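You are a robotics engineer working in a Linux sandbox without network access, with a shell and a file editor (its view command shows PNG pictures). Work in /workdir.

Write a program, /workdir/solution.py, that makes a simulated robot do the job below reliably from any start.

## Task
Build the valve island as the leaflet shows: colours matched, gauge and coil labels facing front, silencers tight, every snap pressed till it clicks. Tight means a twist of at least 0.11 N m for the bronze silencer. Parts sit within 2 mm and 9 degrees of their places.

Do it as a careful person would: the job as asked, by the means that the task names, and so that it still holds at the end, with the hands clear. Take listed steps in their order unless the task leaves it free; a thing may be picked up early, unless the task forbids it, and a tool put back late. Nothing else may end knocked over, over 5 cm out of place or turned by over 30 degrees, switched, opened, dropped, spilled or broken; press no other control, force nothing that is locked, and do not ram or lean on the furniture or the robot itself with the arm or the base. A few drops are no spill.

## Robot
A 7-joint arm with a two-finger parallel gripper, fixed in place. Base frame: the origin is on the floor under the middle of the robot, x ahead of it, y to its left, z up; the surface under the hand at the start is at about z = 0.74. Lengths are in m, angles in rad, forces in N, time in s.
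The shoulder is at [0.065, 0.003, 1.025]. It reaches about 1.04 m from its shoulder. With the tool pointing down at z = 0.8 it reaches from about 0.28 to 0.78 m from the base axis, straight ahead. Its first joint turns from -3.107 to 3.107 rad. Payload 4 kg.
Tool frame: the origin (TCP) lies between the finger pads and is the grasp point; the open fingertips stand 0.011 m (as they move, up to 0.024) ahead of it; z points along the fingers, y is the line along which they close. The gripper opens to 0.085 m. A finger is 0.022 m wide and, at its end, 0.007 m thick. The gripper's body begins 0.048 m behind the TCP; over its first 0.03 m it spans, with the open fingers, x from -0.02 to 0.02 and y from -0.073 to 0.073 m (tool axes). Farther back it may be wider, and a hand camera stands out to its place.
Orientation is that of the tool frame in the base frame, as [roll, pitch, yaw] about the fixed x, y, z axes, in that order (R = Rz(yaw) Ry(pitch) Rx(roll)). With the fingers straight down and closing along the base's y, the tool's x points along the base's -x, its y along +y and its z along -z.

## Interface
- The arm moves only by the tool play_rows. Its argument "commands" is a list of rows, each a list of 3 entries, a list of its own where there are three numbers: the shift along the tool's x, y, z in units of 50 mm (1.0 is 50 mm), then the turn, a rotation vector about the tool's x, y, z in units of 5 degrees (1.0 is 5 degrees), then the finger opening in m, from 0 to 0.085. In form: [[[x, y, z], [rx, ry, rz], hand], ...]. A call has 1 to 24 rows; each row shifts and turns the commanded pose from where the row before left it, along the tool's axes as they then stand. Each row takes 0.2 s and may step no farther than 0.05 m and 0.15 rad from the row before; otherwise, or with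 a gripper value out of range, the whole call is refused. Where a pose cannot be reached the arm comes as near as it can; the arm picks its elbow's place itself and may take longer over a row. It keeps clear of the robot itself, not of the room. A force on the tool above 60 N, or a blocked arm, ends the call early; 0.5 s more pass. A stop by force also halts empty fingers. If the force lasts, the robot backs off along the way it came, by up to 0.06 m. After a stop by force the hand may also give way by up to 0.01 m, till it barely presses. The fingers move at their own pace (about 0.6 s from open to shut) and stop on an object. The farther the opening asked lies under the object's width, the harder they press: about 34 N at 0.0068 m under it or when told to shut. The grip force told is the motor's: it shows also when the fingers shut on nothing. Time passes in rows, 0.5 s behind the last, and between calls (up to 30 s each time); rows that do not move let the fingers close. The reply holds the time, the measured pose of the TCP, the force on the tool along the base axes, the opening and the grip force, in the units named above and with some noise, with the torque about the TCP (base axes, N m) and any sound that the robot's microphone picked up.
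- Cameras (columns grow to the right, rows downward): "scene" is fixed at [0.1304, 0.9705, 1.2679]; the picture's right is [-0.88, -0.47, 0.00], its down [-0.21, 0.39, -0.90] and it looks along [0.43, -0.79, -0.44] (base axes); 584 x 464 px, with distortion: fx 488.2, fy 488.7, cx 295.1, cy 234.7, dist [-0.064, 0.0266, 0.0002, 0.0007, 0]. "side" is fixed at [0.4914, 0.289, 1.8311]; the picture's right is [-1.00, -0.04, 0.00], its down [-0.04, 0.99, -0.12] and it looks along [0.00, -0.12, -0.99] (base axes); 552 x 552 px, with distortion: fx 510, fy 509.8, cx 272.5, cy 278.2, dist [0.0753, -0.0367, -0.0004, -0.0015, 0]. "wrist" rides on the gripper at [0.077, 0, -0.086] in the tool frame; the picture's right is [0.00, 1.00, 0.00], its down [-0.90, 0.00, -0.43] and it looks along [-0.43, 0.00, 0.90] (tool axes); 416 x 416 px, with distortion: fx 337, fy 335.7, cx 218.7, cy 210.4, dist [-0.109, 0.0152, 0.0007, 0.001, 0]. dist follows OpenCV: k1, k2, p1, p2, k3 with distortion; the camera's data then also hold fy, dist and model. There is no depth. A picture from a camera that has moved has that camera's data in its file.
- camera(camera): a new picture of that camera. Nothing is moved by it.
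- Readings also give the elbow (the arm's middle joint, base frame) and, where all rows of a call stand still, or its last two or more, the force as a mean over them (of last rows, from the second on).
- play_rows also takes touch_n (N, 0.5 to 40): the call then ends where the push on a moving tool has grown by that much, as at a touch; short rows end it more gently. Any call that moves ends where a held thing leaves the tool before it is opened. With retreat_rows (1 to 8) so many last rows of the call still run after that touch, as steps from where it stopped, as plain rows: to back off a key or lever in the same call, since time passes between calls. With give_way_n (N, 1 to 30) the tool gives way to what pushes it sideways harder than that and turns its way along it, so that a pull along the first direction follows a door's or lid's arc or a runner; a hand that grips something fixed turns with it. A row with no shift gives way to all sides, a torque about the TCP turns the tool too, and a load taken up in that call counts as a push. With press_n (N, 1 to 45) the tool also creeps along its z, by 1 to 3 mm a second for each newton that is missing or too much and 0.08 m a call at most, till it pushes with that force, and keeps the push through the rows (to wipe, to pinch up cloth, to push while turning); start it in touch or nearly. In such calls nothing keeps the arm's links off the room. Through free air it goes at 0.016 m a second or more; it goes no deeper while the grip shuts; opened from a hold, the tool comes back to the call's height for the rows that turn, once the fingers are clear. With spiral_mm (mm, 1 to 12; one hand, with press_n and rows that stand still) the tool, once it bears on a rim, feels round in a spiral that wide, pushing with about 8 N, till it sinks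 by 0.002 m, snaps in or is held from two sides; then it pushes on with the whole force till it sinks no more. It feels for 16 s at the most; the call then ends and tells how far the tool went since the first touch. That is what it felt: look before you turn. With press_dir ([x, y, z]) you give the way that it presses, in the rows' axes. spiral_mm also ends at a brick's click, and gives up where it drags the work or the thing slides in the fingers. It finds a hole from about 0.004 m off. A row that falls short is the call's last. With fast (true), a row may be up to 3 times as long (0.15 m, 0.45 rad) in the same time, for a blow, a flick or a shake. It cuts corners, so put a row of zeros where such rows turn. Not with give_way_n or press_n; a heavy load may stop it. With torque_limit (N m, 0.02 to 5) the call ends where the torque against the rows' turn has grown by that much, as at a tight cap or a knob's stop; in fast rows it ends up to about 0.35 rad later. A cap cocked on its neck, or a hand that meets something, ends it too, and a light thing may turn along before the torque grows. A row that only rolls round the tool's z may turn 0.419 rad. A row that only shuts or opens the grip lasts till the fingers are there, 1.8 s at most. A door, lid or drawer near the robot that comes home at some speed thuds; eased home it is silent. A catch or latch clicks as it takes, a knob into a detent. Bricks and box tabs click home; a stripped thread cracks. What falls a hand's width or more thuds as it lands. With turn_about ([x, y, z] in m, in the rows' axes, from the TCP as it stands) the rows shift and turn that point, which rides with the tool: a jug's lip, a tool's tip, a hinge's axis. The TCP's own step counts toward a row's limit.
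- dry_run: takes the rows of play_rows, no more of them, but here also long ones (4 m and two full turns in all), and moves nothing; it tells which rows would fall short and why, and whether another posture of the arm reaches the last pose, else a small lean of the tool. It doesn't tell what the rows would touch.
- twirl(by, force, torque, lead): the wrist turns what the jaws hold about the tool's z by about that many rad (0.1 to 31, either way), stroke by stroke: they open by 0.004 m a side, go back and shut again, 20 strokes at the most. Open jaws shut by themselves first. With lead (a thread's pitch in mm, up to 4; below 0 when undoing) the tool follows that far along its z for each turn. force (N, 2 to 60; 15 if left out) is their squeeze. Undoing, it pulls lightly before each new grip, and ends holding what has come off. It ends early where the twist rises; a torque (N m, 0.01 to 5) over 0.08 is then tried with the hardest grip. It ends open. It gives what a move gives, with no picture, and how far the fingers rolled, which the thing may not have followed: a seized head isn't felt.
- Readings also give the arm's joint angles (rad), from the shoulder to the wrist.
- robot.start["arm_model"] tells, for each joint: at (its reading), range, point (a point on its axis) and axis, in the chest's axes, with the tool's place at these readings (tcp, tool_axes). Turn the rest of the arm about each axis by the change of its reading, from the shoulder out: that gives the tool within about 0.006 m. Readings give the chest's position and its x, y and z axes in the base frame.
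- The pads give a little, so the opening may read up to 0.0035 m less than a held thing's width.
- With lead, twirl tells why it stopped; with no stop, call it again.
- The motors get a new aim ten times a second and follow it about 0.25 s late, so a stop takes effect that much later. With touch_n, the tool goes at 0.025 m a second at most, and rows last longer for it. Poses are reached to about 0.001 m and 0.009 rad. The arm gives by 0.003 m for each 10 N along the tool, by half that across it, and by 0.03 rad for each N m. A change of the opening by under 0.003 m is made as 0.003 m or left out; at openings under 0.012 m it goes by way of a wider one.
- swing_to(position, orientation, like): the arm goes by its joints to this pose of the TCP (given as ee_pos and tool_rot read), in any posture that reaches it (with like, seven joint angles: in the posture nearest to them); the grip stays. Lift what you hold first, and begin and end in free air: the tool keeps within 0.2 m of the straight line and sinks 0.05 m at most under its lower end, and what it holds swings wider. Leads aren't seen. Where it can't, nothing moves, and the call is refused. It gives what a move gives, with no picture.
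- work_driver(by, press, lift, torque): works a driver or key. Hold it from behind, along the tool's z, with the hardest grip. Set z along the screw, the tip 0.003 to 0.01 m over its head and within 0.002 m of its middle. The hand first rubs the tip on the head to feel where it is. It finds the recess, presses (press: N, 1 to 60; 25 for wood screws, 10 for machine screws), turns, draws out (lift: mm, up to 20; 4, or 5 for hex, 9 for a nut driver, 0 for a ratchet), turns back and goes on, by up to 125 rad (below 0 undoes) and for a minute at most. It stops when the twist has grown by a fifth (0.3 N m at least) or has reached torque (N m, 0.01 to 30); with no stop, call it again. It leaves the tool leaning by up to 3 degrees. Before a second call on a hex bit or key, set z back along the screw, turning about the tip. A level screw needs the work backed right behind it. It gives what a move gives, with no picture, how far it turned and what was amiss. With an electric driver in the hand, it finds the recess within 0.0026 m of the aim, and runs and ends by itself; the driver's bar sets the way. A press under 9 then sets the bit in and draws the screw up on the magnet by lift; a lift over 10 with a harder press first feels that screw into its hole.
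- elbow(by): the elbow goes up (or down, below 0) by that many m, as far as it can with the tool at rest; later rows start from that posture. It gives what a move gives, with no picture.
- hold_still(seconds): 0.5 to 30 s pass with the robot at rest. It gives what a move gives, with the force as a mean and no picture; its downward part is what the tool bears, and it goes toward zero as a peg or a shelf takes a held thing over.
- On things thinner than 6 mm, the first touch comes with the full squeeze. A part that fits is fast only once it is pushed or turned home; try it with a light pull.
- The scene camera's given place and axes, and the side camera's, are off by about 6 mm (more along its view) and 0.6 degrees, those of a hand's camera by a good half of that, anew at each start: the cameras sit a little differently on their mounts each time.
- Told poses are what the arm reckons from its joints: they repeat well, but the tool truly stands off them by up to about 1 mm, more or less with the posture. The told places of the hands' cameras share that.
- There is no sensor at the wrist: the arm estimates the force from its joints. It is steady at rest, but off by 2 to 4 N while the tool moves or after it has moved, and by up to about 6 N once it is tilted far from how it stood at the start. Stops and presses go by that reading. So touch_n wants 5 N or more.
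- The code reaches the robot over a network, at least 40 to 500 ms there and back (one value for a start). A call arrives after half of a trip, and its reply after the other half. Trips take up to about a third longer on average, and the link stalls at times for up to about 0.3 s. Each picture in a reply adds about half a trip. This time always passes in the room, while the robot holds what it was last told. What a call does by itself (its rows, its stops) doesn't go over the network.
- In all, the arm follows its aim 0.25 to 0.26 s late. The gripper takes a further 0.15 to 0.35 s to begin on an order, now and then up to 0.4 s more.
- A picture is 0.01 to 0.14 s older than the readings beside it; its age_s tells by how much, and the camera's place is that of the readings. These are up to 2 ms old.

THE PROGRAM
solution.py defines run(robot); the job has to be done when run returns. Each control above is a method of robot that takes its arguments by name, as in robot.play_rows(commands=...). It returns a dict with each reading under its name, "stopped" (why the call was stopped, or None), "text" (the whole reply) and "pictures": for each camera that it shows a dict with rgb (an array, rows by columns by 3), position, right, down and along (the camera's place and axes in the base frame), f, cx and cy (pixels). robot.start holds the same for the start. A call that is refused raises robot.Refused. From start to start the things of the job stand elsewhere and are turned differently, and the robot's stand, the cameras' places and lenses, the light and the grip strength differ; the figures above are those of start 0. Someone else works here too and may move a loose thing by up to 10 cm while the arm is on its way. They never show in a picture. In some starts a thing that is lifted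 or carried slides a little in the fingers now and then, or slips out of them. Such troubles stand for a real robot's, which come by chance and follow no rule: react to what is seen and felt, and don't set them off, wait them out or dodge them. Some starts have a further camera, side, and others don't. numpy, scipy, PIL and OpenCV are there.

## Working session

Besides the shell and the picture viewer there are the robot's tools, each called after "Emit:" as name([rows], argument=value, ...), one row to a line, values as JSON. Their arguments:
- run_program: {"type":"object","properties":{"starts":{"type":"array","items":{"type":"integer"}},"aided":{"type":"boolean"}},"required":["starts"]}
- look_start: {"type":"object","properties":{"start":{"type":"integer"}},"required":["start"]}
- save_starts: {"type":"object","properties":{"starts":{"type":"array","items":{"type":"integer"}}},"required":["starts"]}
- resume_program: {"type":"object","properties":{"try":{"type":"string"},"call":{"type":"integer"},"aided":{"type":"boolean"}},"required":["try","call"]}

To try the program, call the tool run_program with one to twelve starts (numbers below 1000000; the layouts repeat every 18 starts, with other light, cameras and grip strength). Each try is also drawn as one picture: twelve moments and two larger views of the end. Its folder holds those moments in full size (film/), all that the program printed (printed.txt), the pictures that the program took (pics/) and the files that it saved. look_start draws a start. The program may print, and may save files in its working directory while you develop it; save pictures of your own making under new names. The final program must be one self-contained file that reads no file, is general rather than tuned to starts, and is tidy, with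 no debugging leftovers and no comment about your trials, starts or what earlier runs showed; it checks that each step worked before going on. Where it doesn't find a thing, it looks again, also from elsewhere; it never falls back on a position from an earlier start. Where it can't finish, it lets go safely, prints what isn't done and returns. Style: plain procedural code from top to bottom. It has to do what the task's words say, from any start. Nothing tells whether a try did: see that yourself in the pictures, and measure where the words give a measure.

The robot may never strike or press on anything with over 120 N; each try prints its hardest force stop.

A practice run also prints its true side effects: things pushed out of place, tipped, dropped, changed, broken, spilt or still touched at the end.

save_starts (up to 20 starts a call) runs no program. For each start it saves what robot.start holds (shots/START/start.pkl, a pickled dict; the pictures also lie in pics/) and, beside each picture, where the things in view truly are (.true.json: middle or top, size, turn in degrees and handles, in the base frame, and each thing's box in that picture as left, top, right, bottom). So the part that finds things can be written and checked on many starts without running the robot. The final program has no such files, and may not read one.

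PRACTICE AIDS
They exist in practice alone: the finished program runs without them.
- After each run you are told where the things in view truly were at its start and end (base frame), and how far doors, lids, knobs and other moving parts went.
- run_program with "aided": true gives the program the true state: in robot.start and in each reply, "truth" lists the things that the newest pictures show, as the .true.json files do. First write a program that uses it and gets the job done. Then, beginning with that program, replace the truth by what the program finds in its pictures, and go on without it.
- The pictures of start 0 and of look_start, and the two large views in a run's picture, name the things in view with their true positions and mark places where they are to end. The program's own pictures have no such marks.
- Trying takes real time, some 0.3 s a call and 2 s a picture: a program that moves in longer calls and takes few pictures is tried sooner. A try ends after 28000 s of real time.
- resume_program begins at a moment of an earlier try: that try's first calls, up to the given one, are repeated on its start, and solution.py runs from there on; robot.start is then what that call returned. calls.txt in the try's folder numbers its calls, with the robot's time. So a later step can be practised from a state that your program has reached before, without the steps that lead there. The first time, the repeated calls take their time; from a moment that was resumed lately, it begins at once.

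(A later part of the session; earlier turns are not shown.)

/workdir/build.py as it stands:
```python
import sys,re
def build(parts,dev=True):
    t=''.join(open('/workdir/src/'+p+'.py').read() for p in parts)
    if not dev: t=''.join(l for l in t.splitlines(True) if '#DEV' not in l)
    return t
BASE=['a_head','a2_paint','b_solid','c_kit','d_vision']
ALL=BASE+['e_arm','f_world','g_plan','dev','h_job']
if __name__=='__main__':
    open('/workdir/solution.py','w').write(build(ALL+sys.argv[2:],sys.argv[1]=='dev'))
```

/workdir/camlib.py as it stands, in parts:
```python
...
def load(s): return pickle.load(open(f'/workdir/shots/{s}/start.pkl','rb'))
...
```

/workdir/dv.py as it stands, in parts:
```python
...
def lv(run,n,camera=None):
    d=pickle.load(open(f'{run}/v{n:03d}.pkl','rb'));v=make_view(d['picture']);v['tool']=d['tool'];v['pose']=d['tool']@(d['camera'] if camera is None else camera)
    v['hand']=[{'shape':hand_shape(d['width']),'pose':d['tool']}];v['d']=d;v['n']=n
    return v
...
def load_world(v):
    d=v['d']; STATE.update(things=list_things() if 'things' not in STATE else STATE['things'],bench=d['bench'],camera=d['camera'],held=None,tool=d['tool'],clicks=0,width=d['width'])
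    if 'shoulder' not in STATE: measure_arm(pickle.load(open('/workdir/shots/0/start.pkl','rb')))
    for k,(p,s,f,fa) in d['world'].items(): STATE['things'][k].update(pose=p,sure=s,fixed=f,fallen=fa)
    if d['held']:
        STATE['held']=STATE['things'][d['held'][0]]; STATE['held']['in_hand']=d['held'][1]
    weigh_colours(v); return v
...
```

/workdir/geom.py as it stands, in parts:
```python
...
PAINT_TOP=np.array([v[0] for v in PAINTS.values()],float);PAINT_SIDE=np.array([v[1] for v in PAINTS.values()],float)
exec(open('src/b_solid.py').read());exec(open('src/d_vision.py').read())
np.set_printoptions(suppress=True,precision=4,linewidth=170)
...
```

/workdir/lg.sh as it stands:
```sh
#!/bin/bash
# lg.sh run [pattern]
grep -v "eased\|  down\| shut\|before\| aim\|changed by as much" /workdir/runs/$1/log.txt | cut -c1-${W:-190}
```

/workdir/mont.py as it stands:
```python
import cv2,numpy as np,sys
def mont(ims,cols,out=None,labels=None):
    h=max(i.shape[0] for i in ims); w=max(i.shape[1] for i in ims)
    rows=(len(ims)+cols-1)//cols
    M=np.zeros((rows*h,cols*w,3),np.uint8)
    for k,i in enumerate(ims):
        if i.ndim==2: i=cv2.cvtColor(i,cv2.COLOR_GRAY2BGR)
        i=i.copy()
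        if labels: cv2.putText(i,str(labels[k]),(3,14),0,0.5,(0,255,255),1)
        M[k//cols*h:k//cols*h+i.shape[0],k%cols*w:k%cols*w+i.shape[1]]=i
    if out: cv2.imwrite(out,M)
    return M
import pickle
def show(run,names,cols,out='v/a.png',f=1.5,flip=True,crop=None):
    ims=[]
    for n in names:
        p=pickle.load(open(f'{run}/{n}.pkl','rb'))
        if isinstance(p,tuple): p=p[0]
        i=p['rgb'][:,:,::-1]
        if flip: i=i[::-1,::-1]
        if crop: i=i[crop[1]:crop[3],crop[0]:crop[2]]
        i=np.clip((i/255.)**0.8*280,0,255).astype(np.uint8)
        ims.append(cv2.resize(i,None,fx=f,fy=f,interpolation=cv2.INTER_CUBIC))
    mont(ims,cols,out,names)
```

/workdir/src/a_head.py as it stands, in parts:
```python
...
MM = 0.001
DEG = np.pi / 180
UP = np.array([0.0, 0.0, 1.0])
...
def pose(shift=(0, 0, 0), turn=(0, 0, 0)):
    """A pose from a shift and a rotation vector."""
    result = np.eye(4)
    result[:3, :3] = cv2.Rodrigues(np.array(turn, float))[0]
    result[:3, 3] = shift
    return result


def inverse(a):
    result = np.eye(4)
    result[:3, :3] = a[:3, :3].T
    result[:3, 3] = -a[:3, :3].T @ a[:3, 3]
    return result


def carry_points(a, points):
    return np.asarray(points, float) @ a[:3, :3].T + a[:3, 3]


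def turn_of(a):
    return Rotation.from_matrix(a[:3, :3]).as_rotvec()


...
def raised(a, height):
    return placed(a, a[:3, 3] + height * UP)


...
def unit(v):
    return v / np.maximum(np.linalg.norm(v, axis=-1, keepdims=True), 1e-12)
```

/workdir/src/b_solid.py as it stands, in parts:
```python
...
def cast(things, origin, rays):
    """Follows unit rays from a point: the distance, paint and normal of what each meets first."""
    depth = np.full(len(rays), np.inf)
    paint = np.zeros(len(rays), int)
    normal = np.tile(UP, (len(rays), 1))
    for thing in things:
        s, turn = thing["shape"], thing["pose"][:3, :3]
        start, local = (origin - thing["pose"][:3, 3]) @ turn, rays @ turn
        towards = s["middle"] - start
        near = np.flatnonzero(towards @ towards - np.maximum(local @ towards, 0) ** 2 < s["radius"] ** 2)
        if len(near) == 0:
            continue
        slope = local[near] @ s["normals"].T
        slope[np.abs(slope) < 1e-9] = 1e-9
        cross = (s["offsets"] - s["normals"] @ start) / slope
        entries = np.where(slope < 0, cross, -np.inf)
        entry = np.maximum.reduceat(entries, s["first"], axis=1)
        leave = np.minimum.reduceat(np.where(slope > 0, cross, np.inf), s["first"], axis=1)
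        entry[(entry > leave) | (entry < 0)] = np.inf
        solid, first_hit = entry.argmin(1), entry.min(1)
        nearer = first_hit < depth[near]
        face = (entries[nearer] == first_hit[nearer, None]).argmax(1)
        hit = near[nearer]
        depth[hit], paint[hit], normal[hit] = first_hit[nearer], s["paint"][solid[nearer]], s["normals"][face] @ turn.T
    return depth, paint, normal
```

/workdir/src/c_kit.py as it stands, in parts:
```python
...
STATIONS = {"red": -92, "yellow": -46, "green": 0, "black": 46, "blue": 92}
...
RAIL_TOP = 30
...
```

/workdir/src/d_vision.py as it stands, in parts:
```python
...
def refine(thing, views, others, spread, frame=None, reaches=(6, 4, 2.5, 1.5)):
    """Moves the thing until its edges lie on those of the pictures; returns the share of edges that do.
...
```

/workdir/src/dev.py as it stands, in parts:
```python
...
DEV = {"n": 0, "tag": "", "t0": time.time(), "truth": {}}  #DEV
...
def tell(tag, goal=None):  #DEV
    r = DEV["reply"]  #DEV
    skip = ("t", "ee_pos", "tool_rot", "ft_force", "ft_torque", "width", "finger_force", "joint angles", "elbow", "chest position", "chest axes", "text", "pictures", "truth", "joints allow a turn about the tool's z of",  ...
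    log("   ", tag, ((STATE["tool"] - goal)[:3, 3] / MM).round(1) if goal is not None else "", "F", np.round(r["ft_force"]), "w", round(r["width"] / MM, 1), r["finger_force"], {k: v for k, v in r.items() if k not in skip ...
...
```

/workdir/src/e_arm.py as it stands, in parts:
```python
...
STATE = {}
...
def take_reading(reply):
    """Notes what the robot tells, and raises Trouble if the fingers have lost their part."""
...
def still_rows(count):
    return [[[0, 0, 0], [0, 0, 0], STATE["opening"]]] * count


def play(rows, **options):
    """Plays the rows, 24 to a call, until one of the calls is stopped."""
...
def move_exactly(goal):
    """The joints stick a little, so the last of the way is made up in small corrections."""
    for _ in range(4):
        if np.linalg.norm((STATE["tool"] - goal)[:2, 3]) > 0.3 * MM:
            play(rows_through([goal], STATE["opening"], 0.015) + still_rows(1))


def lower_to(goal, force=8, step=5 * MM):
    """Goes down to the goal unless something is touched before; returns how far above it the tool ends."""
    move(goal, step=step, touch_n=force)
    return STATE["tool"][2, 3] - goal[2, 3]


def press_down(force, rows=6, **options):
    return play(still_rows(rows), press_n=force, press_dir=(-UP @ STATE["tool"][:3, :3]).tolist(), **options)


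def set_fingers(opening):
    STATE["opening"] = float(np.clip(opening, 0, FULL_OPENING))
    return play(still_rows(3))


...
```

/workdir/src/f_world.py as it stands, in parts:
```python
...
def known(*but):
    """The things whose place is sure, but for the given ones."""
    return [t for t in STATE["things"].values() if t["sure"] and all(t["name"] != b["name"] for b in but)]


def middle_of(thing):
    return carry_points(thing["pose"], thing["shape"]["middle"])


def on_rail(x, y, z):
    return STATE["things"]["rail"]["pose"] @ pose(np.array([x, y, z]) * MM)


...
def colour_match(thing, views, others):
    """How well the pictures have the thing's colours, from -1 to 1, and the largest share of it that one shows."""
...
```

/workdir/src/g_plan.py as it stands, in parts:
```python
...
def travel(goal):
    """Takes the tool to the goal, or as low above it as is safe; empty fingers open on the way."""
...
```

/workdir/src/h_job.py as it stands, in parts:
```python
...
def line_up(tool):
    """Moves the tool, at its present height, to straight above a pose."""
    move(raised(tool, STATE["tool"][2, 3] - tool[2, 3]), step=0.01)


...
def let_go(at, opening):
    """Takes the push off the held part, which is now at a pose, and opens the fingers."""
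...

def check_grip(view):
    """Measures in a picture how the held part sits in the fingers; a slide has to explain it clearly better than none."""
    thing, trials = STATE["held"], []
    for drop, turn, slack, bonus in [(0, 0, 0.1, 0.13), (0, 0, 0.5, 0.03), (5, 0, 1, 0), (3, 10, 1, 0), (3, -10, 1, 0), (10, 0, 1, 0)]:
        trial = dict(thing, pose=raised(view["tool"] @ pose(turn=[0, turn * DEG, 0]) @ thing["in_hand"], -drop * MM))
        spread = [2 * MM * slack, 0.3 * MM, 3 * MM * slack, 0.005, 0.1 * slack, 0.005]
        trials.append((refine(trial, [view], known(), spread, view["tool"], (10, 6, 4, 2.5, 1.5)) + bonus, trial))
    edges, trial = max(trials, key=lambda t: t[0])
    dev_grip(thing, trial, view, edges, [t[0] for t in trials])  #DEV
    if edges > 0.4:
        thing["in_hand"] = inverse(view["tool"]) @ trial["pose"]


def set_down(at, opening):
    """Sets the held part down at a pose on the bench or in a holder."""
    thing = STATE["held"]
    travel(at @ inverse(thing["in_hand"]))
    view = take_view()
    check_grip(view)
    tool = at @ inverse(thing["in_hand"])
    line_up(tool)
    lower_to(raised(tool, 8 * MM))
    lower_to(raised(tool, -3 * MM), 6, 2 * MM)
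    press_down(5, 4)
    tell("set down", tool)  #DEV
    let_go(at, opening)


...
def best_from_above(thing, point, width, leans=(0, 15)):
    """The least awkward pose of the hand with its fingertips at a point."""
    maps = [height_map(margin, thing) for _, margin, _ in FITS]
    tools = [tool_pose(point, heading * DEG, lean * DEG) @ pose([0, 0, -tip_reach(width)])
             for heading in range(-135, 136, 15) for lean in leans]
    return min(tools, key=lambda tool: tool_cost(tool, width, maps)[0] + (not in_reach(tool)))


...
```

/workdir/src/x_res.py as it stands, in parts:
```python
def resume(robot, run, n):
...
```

```bash
cd /workdir && python - <<'E'
p='src/b_solid.py'; t=open(p).read()
t=t.replace('''        depth[hit], paint[hit], normal[hit] = first_hit[nearer], s["paint"][solid[nearer]], s["normals"][face] @ turn.T
''','''        depth[hit], paint[hit] = first_hit[nearer], s["paint"][solid[nearer]]
        normal[hit] = 0 if thing.get("shadowed") else s["normals"][face] @ turn.T
''')
open(p,'w').write(t)
E
cat > t_grip3.py <<'E'
exec(open('dv.py').read()); exec(open('src/dev.py').read())
def log(*a): print(*a)
import time
H=[(0,0,'null'),(0,0,'vert'),(4,0,'vert'),(9,0,'vert'),(15,0,'vert'),(22,0,'vert'),(0,0,'free'),(3,10,'free'),(3,-10,'free'),(3,25,'free'),(3,-25,'free')]
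out=[]
for run in sys.argv[1:]:
  run='/workdir/runs/'+run
  for f in sorted(glob.glob(run+'/v*.pkl')):
    n=int(f[-7:-4]); d=pickle.load(open(f,'rb'))
    if not d['held']: continue
    view=load_world(lv(run,n)); thing=STATE['held']; m=thing['shape']['middle']
    null=view['tool']@thing['in_hand']; c=carry_points(null,m)
    tr=min(d['truth'] or [{'centre':[0,0,0],'name':''}],key=lambda t:np.linalg.norm(np.array(t['centre'])-c))
    res=[]
    for sh in (False,True):
      r=[]
      for drop,turn,mode in H:
        a=raised(view['tool']@pose(turn=[0,turn*DEG,0])@thing['in_hand'],-drop*MM)
        trial=dict(thing,pose=a,shadowed=sh)
        if mode=='null': e=refine(trial,[view],known(),[.2*MM,.2*MM,.3*MM,.005,.01,.005],view['tool'],(4,2.5,1.5))
        elif mode=='vert': e=refine(trial,[view],known(),[.2*MM,.2*MM,3*MM,.005,.005,.005],None,(10,6,4,2.5,1.5))
        else: e=refine(trial,[view],known(),[2*MM,.3*MM,3*MM,.005,.1,.005],view['tool'],(10,6,4,2.5,1.5))
        col=colour_match(trial,[view],known())
        r.append((e,col[0],*((middle_of(trial)-c)/MM),turn_of(inverse(view['tool'])@trial['pose']@inverse(thing['in_hand']))[1]/DEG))
      res.append(np.array(r))
    out.append((run[-8:],n,thing['name'],(np.array(tr['centre'])-c)/MM,tr.get('tilt'),res))
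pickle.dump(out,open('/tmp/g3.pkl','wb'))
E
time python t_grip3.py 012_start24 012_start33 012_start19 012_start30 010_start2 && python - <<'E'
import pickle,numpy as np
np.set_printoptions(suppress=True,precision=2,linewidth=220)
for run,n,name,tr,tilt,res in pickle.load(open('/tmp/g3.pkl','rb')):
    s=f'{run[-2:]} {n:3d} {name[:12]:12s} tr {np.round(tr).astype(int) if np.linalg.norm(tr)<40 else "-"}'.ljust(40)
    for r in res:
        k=np.argmax(r[:,0]+r[:,1]); s+=f' | null {r[0,0]:.2f} {r[0,1]:.2f} best{k:2d} {r[k,0]:.2f} {r[k,1]:.2f} '+' '.join(f'{x:.0f}' for x in r[k,2:])
    print(s)
E
```

```text
24  14 blanking pla tr [0 0 0]           | null 0.92 0.69 best 7 0.92 0.69 -0 -0 0 1 | null 1.00 0.69 best 6 1.00 0.69 -0 -0 0 1
24  17 red valve    tr [-1  1  0]        | null 0.47 0.90 best10 0.62 0.90 -1 1 -1 -7 | null 0.65 0.90 best 6 0.71 0.90 -1 1 -0 -2
24  19 red valve    tr [0 0 0]           | null 0.66 0.90 best 6 0.66 0.91 -0 -0 -0 2 | null 0.73 0.90 best 0 0.73 0.90 -0 0 -0 2
24  22 yellow valve tr [0 0 0]           | null 0.63 0.82 best 7 0.65 0.83 0 -1 0 1 | null 0.79 0.81 best 9 0.84 0.83 0 -1 0 1
24  25 green valve  tr [0 0 1]           | null 0.55 1.01 best10 0.57 1.00 -0 -0 0 1 | null 0.55 0.99 best10 0.59 1.00 -0 0 -0 -0
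24  27 green valve  tr [0 0 0]           | null 0.60 0.80 best 7 0.63 0.94 -0 10 -7 15 | null 0.70 0.82 best 6 0.71 0.83 0 -0 0 2
24  30 blue valve   tr [0 0 0]           | null 0.83 0.79 best 6 0.82 0.80 -1 -0 0 1 | null 0.81 0.78 best 1 0.81 0.79 -0 -0 1 0
24  33 coil 4       tr [0 0 1]           | null 0.78 0.88 best 2 0.79 0.87 -0 -0 0 -0 | null 0.78 0.88 best 1 0.79 0.88 -0 -0 0 -0
24  36 coil 3       tr [0 0 1]           | null 0.60 0.87 best 8 0.67 0.87 -1 -0 -1 1 | null 0.76 0.87 best 1 0.77 0.87 -0 -0 -0 -0
24  39 coil 1       tr [1 0 0]           | null 0.61 0.93 best10 0.63 0.93 -0 -0 -0 -0 | null 0.82 0.93 best 7 0.90 0.99 -2 0 -4 21
24  42 coil 2       tr [0 0 0]           | null 0.85 0.90 best 8 0.86 0.90 -1 -0 -0 -0 | null 0.78 0.90 best 6 0.78 0.90 -1 -0 -0 0
24  45 red cap      tr [0 0 0]           | null 0.73 0.99 best 0 0.73 0.99 -0 -0 0 0 | null 0.87 0.99 best 1 0.87 0.99 0 0 0 -0
24  48 yellow cap   tr [0 0 0]           | null 0.32 1.02 best 8 0.40 1.03 -3 -1 -5 0 | null 0.73 1.01 best 8 0.77 1.01 -1 -0 -1 -3
24  53 green cap    tr [ 0 -1  0]        | null 0.63 0.95 best 8 0.65 1.01 -4 -1 -4 -4 | null 0.72 0.97 best 8 0.72 1.01 -3 -1 -3 -6
24  56 blue cap     tr [-1 -1  0]        | null 0.56 1.09 best 6 0.63 1.11 -1 -0 -1 0 | null 0.81 1.10 best 8 0.84 1.12 -1 -0 -0 -3
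24  60 silencer 2   tr [0 0 0]           | null 0.53 1.01 best10 0.47 1.14 -9 -6 -4 -25 | null 0.54 1.02 best10 0.60 1.15 -9 -5 -3 -26
24  64 silencer 1   tr [ 1  0 -1]        | null 0.60 1.02 best 8 0.61 1.03 -0 -0 -1 1 | null 0.61 1.02 best 1 0.61 1.02 0 0 0 0
24  68 fitting      tr -                 | null 0.16 -0.66 best10 0.21 -0.62 -7 3 -9 -43 | null 0.20 -0.66 best 6 0.27 -0.67 -0 0 1 -3
24  72 fitting      tr -                 | null 0.52 -0.29 best 8 0.65 -0.22 -1 -1 -2 -5 | null 0.72 -0.25 best 8 0.73 -0.25 -3 -3 -4 -2
24  74 fitting      tr -                 | null 0.80 0.53 best 8 0.86 0.53 -1 0 0 1 | null 0.80 0.53 best 8 0.84 0.56 -0 0 0 1
24  79 gauge        tr [1 0 1]           | null 0.81 0.95 best 8 0.81 0.96 -0 -0 -0 -1 | null 0.92 0.94 best 8 0.93 0.95 -0 -0 -1 -1
33  14 blanking pla tr [ 0 -1  0]        | null 0.86 0.69 best 7 0.87 0.69 -1 -0 -0 0 | null 0.92 0.69 best 0 0.92 0.69 -0 -0 -0 1
33  17 red valve    tr [ 0 -1  0]        | null 0.87 0.74 best 7 0.89 0.74 -1 -0 -0 0 | null 0.81 0.75 best 7 0.82 0.75 -1 -0 -0 1
33  20 yellow valve tr [ 0 -1 -1]        | null 0.59 0.79 best 7 0.61 0.80 0 -1 -0 1 | null 0.73 0.79 best 7 0.78 0.80 0 -1 -0 1
33  23 green valve  tr [0 0 0]           | null 0.72 0.81 best 8 0.76 0.81 1 -0 -1 -0 | null 0.65 0.80 best 8 0.68 0.81 1 -0 -1 -0
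33  25 green valve  tr [-1 -1  0]        | null 0.57 0.84 best 6 0.59 0.84 0 -0 -0 1 | null 0.66 0.85 best 6 0.69 0.84 0 -0 -0 1
33  28 blue valve   tr [0 0 0]           | null 0.76 0.80 best 0 0.76 0.80 -0 -0 -0 1 | null 0.80 0.80 best 0 0.80 0.80 -0 -0 -0 1
33  31 blue valve   tr [ 0  0 -1]        | null 0.78 0.80 best 8 0.79 0.79 -0 -0 -0 1 | null 0.83 0.79 best 0 0.83 0.79 -0 -0 -0 1
33  35 coil 2       tr [-1 -1 -1]        | null 0.64 0.87 best 8 0.68 0.89 -1 -0 -1 -1 | null 0.78 0.87 best 6 0.87 0.96 -2 -0 -3 18
33  38 coil 4       tr [ 0  0 -1]        | null 0.60 0.88 best 6 0.66 0.90 -1 -0 -1 0 | null 0.78 0.88 best 6 0.87 0.94 -2 -0 -3 17
33  41 coil 3       tr [-1  0 -1]        | null 0.84 0.85 best 8 0.91 0.87 -0 1 -0 -0 | null 0.77 0.85 best 8 0.87 0.85 -0 1 -1 -1
33  42 coil 3       tr [ 0  0 -1]        | null 0.92 0.86 best 7 0.92 0.86 -0 1 -1 -1 | null 0.76 0.86 best 8 0.77 0.86 -0 1 -1 -1
33  47 coil 1       tr [-1 -1  0]        | null 0.69 0.91 best10 0.70 0.94 -1 -0 -1 -1 | null 0.79 0.91 best 6 0.88 0.99 -2 -0 -3 18
33  92 red cap      tr [ 0 -1 -1]        | null 0.69 0.98 best 8 0.79 0.98 -2 -1 -2 -0 | null 0.76 0.98 best 7 0.91 0.99 -1 -0 -1 11
33  95 yellow cap   tr [-1  0 -1]        | null 0.34 0.98 best 6 0.48 1.01 -2 -1 -2 1 | null 0.70 0.99 best 6 0.82 1.00 -0 -0 0 -3
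33  99 green cap    tr [ 0  0 -1]        | null 0.67 0.93 best 8 0.69 0.98 -1 -0 -2 -0 | null 0.91 0.93 best 7 0.95 0.97 -1 -0 -2 9
33 104 blue cap     tr [-1  0  0]        | null 0.58 1.03 best 8 0.69 1.09 -2 -0 -3 -0 | null 0.83 1.04 best 2 0.83 1.05 -0 -0 -0 -0
33 193 silencer 1   tr [ 0 -1 -1]        | null 0.56 0.99 best 8 0.58 0.99 0 -0 -0 -0 | null 0.56 0.98 best10 0.50 1.12 -11 -3 -3 -27
33 197 silencer 2   tr [-1  0  0]        | null 0.52 0.98 best10 0.43 1.15 -13 -0 -3 -30 | null 0.52 0.98 best10 0.50 1.14 -11 0 -3 -27
33 201 fitting      tr -                 | null 0.05 -0.58 best 6 0.24 -0.36 2 1 -3 -4 | null 0.13 -0.58 best 7 0.20 -0.40 3 1 -3 9
33 204 fitting      tr -                 | null 0.71 0.89 best 9 0.71 1.08 7 7 3 28 | null 0.73 0.91 best 9 0.68 1.11 7 7 3 28
33 208 gauge        tr [-1 -1 -1]        | null 0.67 0.95 best10 0.76 0.97 -1 -0 -1 -1 | null 0.80 0.95 best10 1.00 0.97 -1 -0 -2 -1
19  14 blanking pla tr [0 1 0]           | null 0.86 0.69 best 0 0.86 0.69 -0 -0 -0 0 | null 0.92 0.69 best 0 0.92 0.69 -0 -0 -0 0
19  17 red valve    tr [ 0  0 -1]        | null 0.65 0.85 best 5 0.65 0.85 0 -0 -0 -0 | null 0.77 0.86 best 7 0.86 0.85 0 -0 0 1
19  21 yellow valve tr [ 0  0 -1]        | null 0.65 0.76 best 3 0.68 0.76 0 -0 -0 -0 | null 0.76 0.78 best 8 0.77 0.78 0 -0 -0 1
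19  24 green valve  tr [0 0 0]           | null 0.65 0.83 best 7 0.66 0.82 0 -0 0 1 | null 0.73 0.82 best 9 0.76 0.82 0 -1 0 1
19  27 blue valve   tr [1 0 0]           | null 0.79 0.81 best 8 0.78 0.82 -1 -0 0 1 | null 0.80 0.80 best 0 0.80 0.80 -0 -0 0 1
19  31 coil 1       tr [0 0 0]           | null 0.69 0.87 best 1 0.72 0.87 -0 -0 0 -0 | null 0.80 0.87 best10 0.80 0.89 -1 -0 -1 -0
19  34 coil 2       tr [ 0  1 -1]        | null 0.78 0.70 best 8 0.79 0.73 -0 -1 -1 -0 | null 0.83 0.70 best 8 0.85 0.73 -0 -1 -1 -1
19  37 red cap      tr [0 1 0]           | null 0.69 0.98 best 8 0.76 0.99 -2 -1 -2 -2 | null 0.71 0.98 best 8 0.81 0.98 -1 -1 -1 -4
19  40 yellow cap   tr [ 0  0 -1]        | null 0.35 0.99 best 8 0.50 1.02 -3 -1 -4 0 | null 0.79 0.99 best 8 0.92 1.02 -0 -0 -0 -4
19  43 green cap    tr [ 0  0 -1]        | null 0.70 0.97 best 8 0.73 1.00 -1 -0 -1 -0 | null 0.86 0.97 best 7 0.90 0.99 -1 -0 -1 9
19  46 blue cap     tr [0 0 0]           | null 0.61 1.03 best 8 0.72 1.09 -1 -0 -2 -0 | null 0.83 1.03 best 7 0.90 1.01 -1 -0 -1 8
19  49 silencer 2   tr [ 0  0 -1]        | null 0.52 1.01 best10 0.45 1.14 -9 -6 -3 -26 | null 0.56 1.01 best 3 0.64 1.01 0 -0 -0 0
19  53 silencer 1   tr [ 0  0 -1]        | null 0.66 1.02 best 5 0.64 1.07 -0 -0 -1 0 | null 0.64 1.02 best 6 0.61 1.06 0 -0 -1 1
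19  57 fitting      tr -                 | null 0.75 0.92 best 8 0.78 0.92 0 0 -1 1 | null 0.57 0.99 best 8 0.74 1.00 1 1 -4 -1
19  61 gauge        tr [0 0 0]           | null 0.67 0.95 best10 0.73 0.96 -1 -0 -2 1 | null 0.90 0.95 best10 1.00 0.96 -1 -0 -2 1
30  15 red valve    tr [ -1   0 -22]     | null 0.22 0.38 best 8 0.59 0.94 -0 0 -23 -2 | null 0.16 0.37 best10 0.86 0.96 1 -2 -21 -14
30  17 red valve    tr [ 0  2 -2]        | null 0.75 0.88 best 0 0.75 0.88 -0 0 1 1 | null 0.59 0.88 best10 0.76 0.91 -0 2 -0 4
30  20 yellow valve tr [0 0 1]           | null 0.64 0.74 best 1 0.66 0.74 0 -0 1 -0 | null 0.83 0.75 best 7 0.84 0.75 0 -1 1 1
30  23 green valve  tr [ 0  1 -1]        | null 0.63 0.85 best 7 0.67 0.83 0 -1 -0 1 | null 0.73 0.84 best 6 0.77 0.83 0 -1 -0 1
30  26 blue valve   tr [ 1  0 -1]        | null 0.61 0.81 best10 0.65 0.83 -1 0 -1 -3 | null 0.74 0.82 best10 0.80 0.83 -1 0 -1 -5
30  28 blue valve   tr [ 0  0 -2]        | null 0.75 0.89 best 6 0.80 0.89 0 -1 1 -1 | null 0.75 0.90 best10 0.76 0.90 0 0 -0 2
30  33 blanking pla tr [ 0  1 -1]        | null 0.89 0.87 best 6 0.97 0.88 -0 2 -2 0 | null 0.82 0.86 best 7 0.93 0.86 -0 1 -2 1
30  36 coil 2       tr [ 0  0 -1]        | null 0.63 0.88 best10 0.66 0.90 -1 -0 -1 0 | null 0.81 0.88 best 7 0.87 0.93 -2 -0 -3 20
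30  39 coil 1       tr [ 0  0 -1]        | null 0.65 0.88 best 6 0.67 0.88 -1 -0 -1 0 | null 0.80 0.88 best 7 0.87 0.95 -2 -0 -3 20
30  42 coil 3       tr [ 0  1 -1]        | null 0.57 0.93 best10 0.61 0.94 -1 -0 -1 -0 | null 0.85 0.93 best 7 0.86 0.99 -2 -0 -3 21
30  45 coil 4       tr [ 0  0 -1]        | null 0.68 0.90 best 8 0.71 0.93 -1 -0 -1 0 | null 0.85 0.90 best 6 0.85 0.93 -1 -0 -1 0
30  48 red cap      tr [ 0  0 -1]        | null 0.84 0.99 best 6 0.84 0.99 -1 -1 -1 0 | null 0.69 0.99 best 8 0.92 0.99 -1 -1 -1 -4
30  51 yellow cap   tr [-1  0  0]        | null 0.52 0.98 best 8 0.69 1.02 -2 -1 -5 0 | null 0.83 1.00 best 8 1.00 0.99 -2 -1 -3 2
30  55 green cap    tr [ 0  0 -1]        | null 0.77 0.88 best 8 0.73 0.95 -2 -1 -3 -2 | null 0.80 0.90 best 8 0.84 0.99 -2 -1 -2 -4
30  58 blue cap     tr [-1  1 -1]        | null 0.67 1.06 best 6 0.80 1.08 -2 -1 -1 0 | null 0.88 1.04 best 8 0.89 1.08 -1 -0 -1 -4
30  61 silencer 2   tr [1 0 0]           | null 0.64 1.02 best 5 0.66 1.09 0 -0 -1 0 | null 0.57 1.02 best 7 0.64 1.02 0 0 -1 2
30  65 silencer 1   tr [ 1  0 -1]        | null 0.66 1.02 best10 0.60 1.13 -5 -0 -4 -12 | null 0.62 1.02 best 6 0.66 1.03 0 -0 -1 2
30  69 fitting      tr -                 | null 0.86 0.58 best 0 0.86 0.58 -0 -0 0 0 | null 0.85 0.58 best 1 0.85 0.58 -0 -0 0 0
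30  74 gauge        tr [0 1 0]           | null 0.68 0.94 best 8 0.73 0.96 -1 -0 -2 0 | null 0.91 0.94 best10 1.00 0.96 -1 -0 -2 0
t2  13 blanking pla tr [ 0  1 -3]        | null 0.40 0.62 best 7 0.93 0.70 -0 -0 -3 0 | null 0.48 0.62 best 9 1.00 0.70 -0 -0 -3 1
t2  16 red valve    tr [ 1  0 -3]        | null 0.48 0.78 best 6 0.79 0.89 0 0 -3 4 | null 0.61 0.79 best 6 0.80 0.90 0 0 -3 4
t2  18 red valve    tr [ 0  0 -1]        | null 0.75 0.72 best 0 0.75 0.72 -0 -0 -0 0 | null 0.81 0.73 best 0 0.81 0.73 -0 -0 -0 1
t2  21 yellow valve tr [0 0 0]           | null 0.59 0.81 best 9 0.62 0.81 0 -1 -0 1 | null 0.74 0.81 best 6 0.79 0.81 0 -1 -0 1
t2  25 green valve  tr [0 1 0]           | null 0.60 0.56 best 1 0.65 0.58 -1 0 -1 0 | null 0.65 0.57 best 1 0.68 0.58 -0 0 -1 -0
t2  27 green valve  tr [ 0  1 -1]        | null 0.65 0.79 best 9 0.61 0.95 0 9 -6 14 | null 0.70 0.79 best 6 0.70 0.80 -0 0 0 1
t2  30 blue valve   tr [0 0 0]           | null 0.84 0.77 best 7 0.84 0.79 -0 -0 -0 0 | null 0.81 0.80 best 0 0.81 0.80 -0 -0 0 1
t2  33 coil 2       tr [-1  1 -1]        | null 0.59 0.87 best 8 0.61 0.89 -1 -0 -1 -0 | null 0.80 0.87 best 7 0.85 0.96 -3 -0 -4 18
t2  36 coil 4       tr [0 0 0]           | null 0.69 0.87 best10 0.69 0.88 -0 -0 -1 -1 | null 0.81 0.87 best 7 0.87 0.94 -2 -0 -3 19
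t2  39 coil 3       tr [ 0  0 -3]        | null 0.42 0.91 best 6 0.62 0.93 -1 -0 -4 2 | null 0.44 0.91 best 7 0.88 0.99 -2 -0 -6 19
t2  42 coil 1       tr [0 0 0]           | null 0.55 0.89 best 6 0.73 0.92 -1 -0 -1 -0 | null 0.61 0.89 best 6 0.77 0.92 -1 -0 -1 -0
t2  45 red cap      tr [0 0 0]           | null 0.72 0.98 best 6 0.75 0.98 -1 -0 -1 -1 | null 0.79 0.98 best 8 0.85 0.98 -1 -0 -1 -4
t2  49 green cap    tr [0 0 0]           | null 0.74 0.95 best 8 0.77 0.98 -1 -1 -1 -0 | null 0.75 0.94 best 6 0.85 0.97 -0 -0 -0 -1
t2  52 blue cap     tr [0 0 0]           | null 0.45 1.03 best 8 0.66 1.08 -2 -0 -3 -0 | null 0.71 1.03 best 6 0.81 1.02 0 -0 0 -1
t2  56 yellow cap   tr [-1  0 -1]        | null 0.34 1.01 best 8 0.44 1.02 -3 -1 -4 -0 | null 0.79 1.01 best 6 0.90 1.01 -0 -0 -0 -2
t2  59 silencer 2   tr [-1  0 -1]        | null 0.47 0.99 best10 0.38 1.13 -11 -3 -5 -24 | null 0.51 1.00 best 3 0.52 0.99 -0 -0 -0 0
t2  63 silencer 1   tr [-1  1  0]        | null 0.54 0.98 best 3 0.56 0.98 -0 -0 -0 -0 | null 0.60 0.98 best 8 0.61 1.00 -1 -0 -2 1
t2  67 fitting      tr -                 | null 0.50 -0.15 best 8 0.58 -0.09 0 -2 -3 -3 | null 0.34 -0.13 best 8 0.72 -0.09 0 -3 -3 -2
t2  69 fitting      tr -                 | null 0.69 1.04 best 7 0.78 1.09 3 2 -0 10 | null 0.49 1.04 best 6 0.54 1.04 -0 -1 1 0
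t2  72 gauge        tr [0 0 0]           | null 0.68 0.97 best10 0.75 0.97 -0 7 1 -26 | null 0.84 0.97 best10 0.86 0.97 -0 8 2 -33
real	1m11.881s
user	1m9.079s
sys	0m2.856s
```

```bash
cd /workdir && python - <<'E'
p='src/h_job.py'; t=open(p).read()
a=t.index('def check_grip(view):'); b=t.index('def set_down(')
t=t[:a]+'''def check_grip(view):
    """Measures in a picture how the held part sits in the fingers; the stranger a slide, the better it has to fit."""
    thing, tool, trials = STATE["held"], view["tool"], []
    still = [0.2 * MM] * 3 + [0.005] * 3
    sunk = [0.2 * MM, 0.2 * MM, 3 * MM] + [0.005] * 3
    slid = [2 * MM, 0.3 * MM, 3 * MM, 0.005, 0.02, 0.005]
    turned = [2 * MM, 0.3 * MM, 3 * MM, 0.005, 0.1, 0.005]
    for drop, turn, spread, doubt in [(0, 0, still, 0), (2, 0, sunk, 0.08), (7, 0, sunk, 0.1), (14, 0, sunk, 0.15), (22, 0, sunk, 0.2),
                                      (0, 0, slid, 0.17), (8, 0, slid, 0.25), (3, 15, turned, 0.35), (3, -15, turned, 0.35)]:
        trial = dict(thing, pose=raised(tool @ pose(turn=[0, turn * DEG, 0]) @ thing["in_hand"], -drop * MM), shadowed=True)
        edges = refine(trial, [view], known(), spread, None if spread is sunk else tool, (2.5, 1.5) if spread is still else (10, 6, 4, 2.5, 1.5))
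        trials.append((edges + 0.6 * colour_match(trial, [view], known())[0] - doubt, trial))
    merit, trial = max(trials, key=lambda t: t[0])
    dev_grip(thing, trial, view, merit, [t[0] for t in trials])  #DEV
    if merit > 0.6:
        thing["in_hand"] = inverse(tool) @ trial["pose"]


'''+t[b:]
open(p,'w').write(t)
E
cat > t_grip.py <<'E'
exec(open('dv.py').read()); exec(open('src/dev.py').read())
def log(*a): pass
import time
def dev_grip(thing, trial, view, merit, alls): G.update(trial=trial,alls=alls)
G={}
for run in sys.argv[1:]:
  run='/workdir/runs/'+run
  for f in sorted(glob.glob(run+'/v*.pkl')):
    n=int(f[-7:-4]); d=pickle.load(open(f,'rb'))
    if d['held']:
        v=load_world(lv(run,n)); t=time.time(); th=STATE['held']; m=th['shape']['middle']; c=carry_points(v['tool']@th['in_hand'],m); check_grip(v)
        tr=min(d['truth'] or [{'centre':[0,0,0],'name':''}],key=lambda t:np.linalg.norm(np.array(t['centre'])-c))
        c2=carry_points(v['tool']@th['in_hand'],m); e=(np.array(tr['centre'])-c)/MM
        k=np.argmax(G['alls'])
        if k or (2<np.abs(e).max()<40): print(run[-2:],n,d['held'][0],'true',e.round() if np.linalg.norm(e)<40 else '-','got',((c2-c)/MM).round(1),k,np.round(G['alls'],2))
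print(time.time()-t)
E
python t_grip.py 012_start24 012_start33 012_start19 012_start30 010_start2
```

```text
33 208 gauge true [-1. -1. -1.] got [-0.8 -0.2 -1.4] 5 [1.27 1.35 1.33 1.32 0.1  1.4  1.32 0.17 1.23]
19 61 gauge true [-0.  0. -0.] got [-0.3 -0.1 -0.5] 1 [1.47 1.47 1.45 1.4  0.13 1.4  1.32 0.4  1.22]
30 15 red valve true [ -1.   0. -22.] got [ -0.5   0.3 -22.2] 1 [0.37 1.12 1.1  1.05 1.   1.06 1.05 0.72 1.06]
30 17 red valve true [-0.  2. -2.] got [-0.2  1.8 -0.3] 5 [ 1.1   0.98  0.27  0.08 -0.31  1.1  -0.03  0.86  0.96]
30 26 blue valve true [ 1.  0. -1.] got [-0.6  0.2 -0.7] 5 [1.08 1.07 0.32 0.05 0.01 1.12 0.33 0.94 0.94]
30 48 red cap true [-0. -0. -1.] got [-1.  -0.7 -0.5] 5 [ 1.28  1.29  1.27  0.35 -0.01  1.32  1.21  0.92  1.16]
30 74 gauge true [ 0.  1. -0.] got [-0.3 -0.1 -0.7] 1 [1.43 1.48 1.47 1.42 0.16 1.4  1.32 0.38 1.23]
t2 13 blanking plate true [ 0.  1. -3.] got [-0.3 -0.3 -3.2] 1 [0.74 1.34 1.32 0.28 1.22 1.25 1.17 1.07 1.07]
t2 16 red valve true [ 1. -0. -3.] got [ 0.4  0.1 -2.6] 5 [1.07 1.   0.95 0.91 0.86 1.17 1.09 0.99 0.93]
t2 39 coil 3 true [-0.  0. -3.] got [-0.1 -0.2 -2.5] 1 [0.72 1.25 1.23 0.54 0.35 1.2  1.12 1.07 1.  ]
0.1949598789215088
```

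```bash
cd /workdir && grep -n "camera" runs/012_start24/calls.txt | sed -n 28,32p; awk 'NR>=150 && NR<=175' runs/012_start24/calls.txt | cut -c1-160; ./lg.sh 012_start33 | grep -n "blue valve" -A14 | head -60
```

```text
189:189 388.3 s camera
192:192 394.1 s camera
200:200 408.5 s camera
215:215 432.6 s camera
220:220 440.9 s camera
150 313.9 s play_rows
151 315.2 s hold_still
152 315.6 s camera
153 317.1 s play_rows
154 320.6 s play_rows
155 322.8 s play_rows
156 324.4 s play_rows
157 325.9 s play_rows
158 327.8 s play_rows
159 332.0 s play_rows
160 333.3 s play_rows
161 337.4 s play_rows
162 338.8 s hold_still
163 339.1 s camera
164 344.1 s play_rows
165 347.9 s play_rows
166 349.8 s play_rows
167 351.3 s play_rows
168 352.8 s play_rows
169 358.9 s play_rows
170 359.9 s play_rows
171 361.3 s hold_still
172 361.6 s camera
173 363.4 s play_rows
174 365.6 s play_rows
175 366.9 s play_rows
10:[62s v11]   found blue valve [ 0.6671 -0.2846  0.7698] up [ 0. -0.  1.] yaw -104 e/c/s 0.93 1.09 1.00
11-[62s v11]   found blue cap [0.3792 0.0495 0.7464] up [ 0. -0.  1.] yaw 0 e/c/s 0.97 1.06 1.00
12-[62s v11]   found blanking plate [ 0.6211 -0.4115  0.7488] up [0. 0. 1.] yaw 62 e/c/s 0.90 0.90 0.75
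13-[62s v11]   found coil 4 [ 0.5387 -0.0491  0.7543] up [-0. -0.  1.] yaw -60 e/c/s 0.95 0.90 1.00
14-[62s v11]   found coil 3 [0.4821 0.2777 0.7543] up [0. 0. 1.] yaw 51 e/c/s 0.90 0.92 1.00
15-[62s v11]   found coil 2 [0.4365 0.1917 0.7543] up [-0. -0.  1.] yaw -58 e/c/s 0.95 0.92 1.00
16-[62s v11]   found coil 1 [ 0.4504 -0.1889  0.7543] up [ 0. -0.  1.] yaw -121 e/c/s 0.94 0.93 1.00
17-[62s v11]   found gauge [ 0.7653 -0.1793  0.7812] up [-0.  0.  1.] yaw -90 e/c/s 0.70 0.76 1.00
18-[62s v11]   found holder 2 [ 0.7657 -0.1496  0.7523] up [ 0. -0.  1.] yaw 90 e/c/s 0.83 0.79 0.77
19-[62s v11]   found holder 1 [0.7655 0.2506 0.7523] up [ 0. -0.  1.] yaw 90 e/c/s 0.80 0.80 0.75
20-[62s v11]   found fitting [ 0.8558 -0.198   0.7496] up [-0.  1.  0.] yaw 146 e/c/s 0.87 0.65 1.00
21-[62s v11] == blanking plate
22-[62s v11]   plan blanking plate [ 0.6211 -0.4115  0.7488] cost 2.0 w64 tip [1. 0. 7.] h-118 l-15 o76 -> home h90 l-15 o76
23-[82s v12]   label [np.float32(0.32550403), np.float32(0.7431416)]
24-[82s v12]   plan blanking plate [ 0.6207 -0.4115  0.7488] cost 0.2 w28 tip [ 0. -0.  3.] h-29 l-0 o40 -> home h0 l0 o40
--
68:[303s v26] == blue valve
69:[303s v26]   plan blue valve [ 0.6668 -0.2853  0.7698] cost 0.9 w28 tip [ 0. 16. 18.] h-14 l0 o40 -> home h0 l0 o40
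70:[308s v27]   plan blue valve [ 0.6666 -0.2849  0.7698] cost 0.6 w28 tip [ 0. 16. 18.] h-14 l0 o40 -> home h0 l0 o40
71-[322s v28]   grip 0.88 [-0.2  0.2  0. ] [-0.2  0.9  0.1] w 0.028 [0.88 0.79 0.76 0.75 0.76 0.39]
72-[333s v28]     touch [ 0.1 -0.4  1.4] F [-0.  0.  0.] w 28.0 29.3  stop
73-[335s v28]     bears [ 0.6 -0.4  1.2] F [-2.  0.  6.] w 28.0 29.0  
74-[337s v28]     press 20.150000000000002 [ 0.7 -0.1  0.8] F [-6.  0. 20.] w 28.0 29.4  
75-[339s v28]     press 31 [ 0.7 -0.2  0.5] F [-11.   0.  29.] w 28.0 29.3  
76-[347s v29]   check e/c/s 0.77 0.90 1.00 [-0.5  0.1  1.1] [ 0.1 -0.8 -0. ]
77-[358s v29]     fingertips 20 [1.4 0.  1.1] F [-6.  0. 20.] w 0.0 20.0  
78-[360s v29]     fingertips 32 [1.2 0.  0.7] F [-11.   1.  32.] w 0.0 20.0  
79-[362s v29]     fingertips 44 [1.1 0.  0.6] F [-16.   1.  44.] w 0.0 19.5  
80:[363s v29] TROUBLE blue valve it did not go fast
81:[367s v29] == blue valve
82:[367s v29]   plan blue valve [ 0.6354 -0.0418  0.8013] cost 0.6 w28 tip [ 0. 16. 18.] h0 l0 o40 -> home h0 l0 o40
83:[370s v30]   plan blue valve [ 0.6355 -0.0417  0.8013] cost 0.6 w28 tip [ 0. 16. 18.] h0 l0 o40 -> home h0 l0 o40
84-[378s v30]     pull [-0.2  0.  10.5] F [ 1.  0. -2.] w 28.0 28.8  
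85-[383s v31]   grip 0.92 [-0.   0.3  0.2] [ 0.1  0.9 -0.1] w 0.028 [0.92 0.81 0.78 0.29 0.79 0.38]
86-[389s v31]     touch [ 0.1 -0.5  1.5] F [-0.  0.  2.] w 28.0 29.6  stop
87-[391s v31]     bears [ 0.3 -0.5  1.4] F [-1.  0.  6.] w 28.0 28.9  
88-[393s v31]     press 20.150000000000002 [ 0.7 -0.2  0.9] F [-4. -0. 19.] w 28.0 29.3  
89-[395s v31]     press 31 [ 0.7 -0.2  0.8] F [-9.  0. 29.] w 28.0 28.8  
90-[404s v32]   check e/c/s 0.83 0.93 1.00 [-0.7 -0.   1.4] [-0.3 -0.7  0.1]
91-[414s v32]     fingertips 20 [2.1 0.1 1.1] F [-5.  1. 21.] w 0.0 19.9  
92-[416s v32]    . snap  w 0.0 [0.6443, -0.0417, 0.8325]
93-[416s v32]     fingertips 32 [ 0.8  0.1 -0. ] F [-11.   2.  31.] w 0.0 19.4  
94-[422s v33]   check e/c/s 0.81 0.86 1.00 [-0.1 -0.2  0.1] [ 0.1 -0.7  0.2]
95-[422s v33] == coil on the red valve
96-[422s v33]   plan coil 2 [0.4365 0.1917 0.7543] cost 0.5 w24 tip [ 0. -0. 13.] h32 l-0 o36 -> home h0 l0 o36
97-[430s v34]   plan coil 2 [0.4359 0.1915 0.7543] cost 0.4 w24 tip [ 0. -0. 13.] h32 l-0 o36 -> home h0 l0 o36
--
126:[608s v45] == coil on the blue valve
127-[608s v45]   plan coil 1 [ 0.4512 -0.1886  0.7543] cost 0.4 w24 tip [ 0. -0. 13.] h-32 l-0 o36 -> home h0 l0 o36
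128-[612s v46]   plan coil 1 [ 0.4501 -0.1895  0.7543] cost 0.4 w24 tip [ 0. -0. 13.] h-32 l-0 o36 -> home h0 l0 o36
129-[627s v47]   grip 0.81 [-0.2  0.2  0.1] [ 0.  -0.5  0. ] w 0.0241 [0.81 0.72 0.72 0.25 0.7  0.19]
130-[639s v47]     touch [-0.2  0.   0. ] F [0. 1. 1.] w 24.1 27.7  stop
131-[641s v47]     bears [-0.2  0.   0. ] F [-0.  0.  6.] w 24.1 27.4  
132-[649s v48]   check e/c/s 0.86 0.81 0.85 [-0.3  0.3 -0.1] [-0.5 -0.1 -0.2]
133-[649s v48] == coil on the green valve
134-[741s v62] TROUBLE coil on the green valve it was not found
135-[745s v62] == coil on the green valve
136-[834s v76] TROUBLE coil on the green valve it was not found
137-[837s v76] == coil on the green valve
138-[929s v90] TROUBLE coil on the green valve it was not found
```

```bash
cd /workdir && grep -n "camera" runs/012_start33/calls.txt | sed -n 28p; cat > src/x_run.py <<'E'


def press_tilted(force, tilt, rows=6):
    inward = -unit((STATE["tool"][:3, 3] - STATE["shoulder"]) * [1, 1, 0])
    return play(still_rows(rows), press_n=force, press_dir=(unit(tilt * inward - UP) @ STATE["tool"][:3, :3]).tolist())


def run(robot):
    steps = resume(robot, "012_start33", 28)
    thing = STATE["held"]; at = on_rail(STATIONS["blue"], 0, RAIL_TOP)
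    tool = at @ inverse(thing["in_hand"])
    line_up(tool); before = raised(tool, 12.5 * MM); lower_to(before); move_exactly(before)
    lower_to(raised(tool, -3 * MM), 6, 3 * MM); press_down(7, 5); tell("bears", tool)
    for f in (14, 20, 25, 31):
        press_tilted(f, 0.3); tell(f"tilt .3 {f}", tool)
    press_tilted(3, 0.3); tell("back", tool)
    for tilt in (0, 0.2, 0.4, 0.6):
        for f in (12, 24):
            press_tilted(f, tilt); tell(f"tilt {tilt} {f}", tool)
        take_reading(robot.hold_still(seconds=1)); tell("still", tool)
        press_tilted(3, tilt); tell("back", tool)
    let_go(at, 0.04)
    thing = STATE["things"]["red valve"]
    tool = best_from_above(thing, carry_points(thing["pose"], np.array([0, 8, 38]) * MM), 0)
    travel(tool); set_fingers(0); line_up(tool); lower_to(raised(tool, -2 * MM), 6, 3 * MM); tell("red touch", tool)
    for tilt in (0, 0.2, 0.4):
        for f in (15, 35):
            press_tilted(f, tilt); tell(f"tilt {tilt} {f}", tool)
        press_tilted(3, tilt); tell("back", tool)
    travel(STATE["tool"])
E
python build.py dev x_res x_run
```

```text
176:176 322.4 s camera
```

Emit:
resume_program(try="012_start33", call=176)

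```text
start 33: the program ran to its end; ended at 412 s after 49 calls; force stops 0; side effects: none; picture: runs/013_start33/film.png
truly, at the start (base frame, m): black solenoid coil middle [0.481, 0.277, 0.754], turned 51.0 degrees; black solenoid coil middle [0.435, 0.191, 0.754], turned -58.0 degrees; black solenoid coil middle [0.538, -0.049, 0.754], turned -60.0 degrees; black solenoid coil middle [0.45, -0.189, 0.754], turned -122.0 degrees; red clamp valve middle [0.74, 0.358, 0.769], turned -98.0 degrees; red coil cap middle [0.525, -0.294, 0.747], turned -29.0 degrees; yellow clamp valve middle [0.671, 0.286, 0.769], turned -99.0 degrees; yellow coil cap middle [0.526, 0.226, 0.747], turned -162.0 degrees; green clamp valve middle [0.674, -0.162, 0.754], turned -49.0 degrees; green coil cap middle [0.554, -0.103, 0.747], turned 85.0 degrees; blue clamp valve middle [0.666, -0.285, 0.769], turned -103.0 degrees; blue coil cap middle [0.378, 0.049, 0.747], turned 133.0 degrees; black blanking plate middle [0.62, -0.412, 0.748], turned -119.0 degrees; bronze silencer middle [0.765, 0.28, 0.78], turned -90.0 degrees; bronze silencer middle [0.765, 0.22, 0.78], turned -90.0 degrees; pressure gauge middle [0.765, -0.18, 0.781], turned -90.0 degrees
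truly, at the end (base frame, m): black solenoid coil middle [0.481, 0.277, 0.754], turned 51.0 degrees; black solenoid coil middle [0.435, 0.191, 0.754], turned -58.0 degrees; black solenoid coil middle [0.538, -0.049, 0.754], turned -60.0 degrees; black solenoid coil middle [0.45, -0.189, 0.754], turned -122.0 degrees; red clamp valve middle [0.635, 0.142, 0.8], turned -90.0 degrees; red coil cap middle [0.525, -0.294, 0.747], turned -29.0 degrees; yellow clamp valve middle [0.635, 0.096, 0.8], turned -90.0 degrees; yellow coil cap middle [0.526, 0.226, 0.747], turned -162.0 degrees; green clamp valve middle [0.635, 0.05, 0.8], turned -90.0 degrees; green coil cap middle [0.554, -0.103, 0.747], turned 85.0 degrees; blue clamp valve middle [0.635, -0.042, 0.8], turned -90.0 degrees; blue coil cap middle [0.378, 0.049, 0.747], turned 133.0 degrees; black blanking plate middle [0.635, 0.004, 0.779], turned -90.0 degrees; bronze silencer middle [0.765, 0.28, 0.78], turned -90.0 degrees; bronze silencer middle [0.765, 0.22, 0.78], turned -90.0 degrees; pressure gauge middle [0.765, -0.18, 0.781], turned -90.0 degrees
```

```bash
cd /workdir && cat runs/013_start33/log.txt | cut -c1-200
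```

```text
[334s v28]     bears [0.3 0.  1.4] F [-2.  1.  5.] w 28.0 29.0  
[336s v28]     tilt .3 14 [0.2 0.  1.4] F [-1.  2. 14.] w 28.0 29.3  
[338s v28]     tilt .3 20 [0.2 0.1 1. ] F [-1.  1. 20.] w 28.0 29.3  
[340s v28]    . snap  w 0.028 [0.6501, -0.0419, 0.8122]
[340s v28]     tilt .3 25 [-0.6 -0.1 -0.2] F [-2.  1. 26.] w 28.0 29.2  
[342s v28]     tilt .3 31 [-0.7 -0.1 -0.3] F [-4.  1. 33.] w 28.0 29.6  
[344s v28]     back [-0.5 -0.1 -0.3] F [-3.  1.  3.] w 28.0 28.8  
[346s v28]     tilt 0 12 [-0.5 -0.1 -0.4] F [-6.  1. 11.] w 28.0 29.5  
[348s v28]     tilt 0 24 [-0.4 -0.1 -0.4] F [-9.  2. 22.] w 28.0 29.0  
[350s v28]     still [-0.4 -0.1 -0.4] F [-10.   2.  25.] w 28.0 29.0  
[352s v28]     back [-0.4 -0.1 -0.5] F [-1.  1.  1.] w 28.0 29.0  
[354s v28]     tilt 0.2 12 [-0.4 -0.1 -0.5] F [-3.  2. 13.] w 28.0 29.3  
[356s v28]     tilt 0.2 24 [-0.4 -0.1 -0.5] F [-5.  2. 25.] w 28.0 29.3  
[358s v28]     still [-0.5 -0.1 -0.5] F [-5.  1. 25.] w 28.0 29.0  
[360s v28]     back [-0.4 -0.1 -0.5] F [-3.  1.  4.] w 28.0 29.2  
[362s v28]     tilt 0.4 12 [-0.5 -0.1 -0.5] F [ 0.  1. 12.] w 28.0 29.2  
[364s v28]     tilt 0.4 24 [-0.6 -0.1 -0.6] F [ 0.  1. 24.] w 28.0 29.5  
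[366s v28]     still [-0.6 -0.1 -0.6] F [ 0.  1. 24.] w 28.0 29.6  
[368s v28]     back [-0.5 -0.1 -0.7] F [-3.  1.  3.] w 28.0 28.5  
[370s v28]     tilt 0.6 12 [-0.5 -0.1 -0.7] F [ 2.  0. 12.] w 28.0 29.3  
[372s v28]     tilt 0.6 24 [-0.8 -0.1 -0.7] F [ 6.  0. 22.] w 28.0 29.6  
[373s v28]     still [-0.8 -0.1 -0.7] F [ 6.  0. 22.] w 28.0 29.7  
[375s v28]     back [-0.5 -0.1 -0.8] F [-3.  1.  5.] w 28.0 29.0  
[377s v28]     eased  F [-1.  1. -1.] w 28.0 29.2  
[390s v28]     red touch [-0.1  0.   0.2] F [-2.  1.  2.] w 0.0 20.4  stop
[392s v28]     tilt 0 15 [-0.1  0.   0.1] F [-7. -1. 15.] w 0.0 20.1  
[394s v28]     tilt 0 35 [-0.2  0.  -0.1] F [-14.  -2.  35.] w 0.0 19.8  
[396s v28]     back [0.  0.  0.2] F [-1.  1.  2.] w 0.0 20.6  
[398s v28]     tilt 0.2 15 [-0.2  0.  -0. ] F [-2.  0. 15.] w 0.0 20.1  
[400s v28]     tilt 0.2 35 [-0.5 -0.1 -0.2] F [-8. -0. 38.] w 0.0 20.1  
[402s v28]     back [0.  0.  0.2] F [-2.  1.  4.] w 0.0 19.9  
[404s v28]     tilt 0.4 15 [-0.3  0.  -0. ] F [-0.  1. 17.] w 0.0 20.0  
[406s v28]     tilt 0.4 35 [-0.9 -0.3  0.3] F [ 1.  2. 36.] w 0.0 19.9  
[408s v28]     back [ 0.1 -0.1  0.5] F [-2.  2.  5.] w 0.0 20.3  
```

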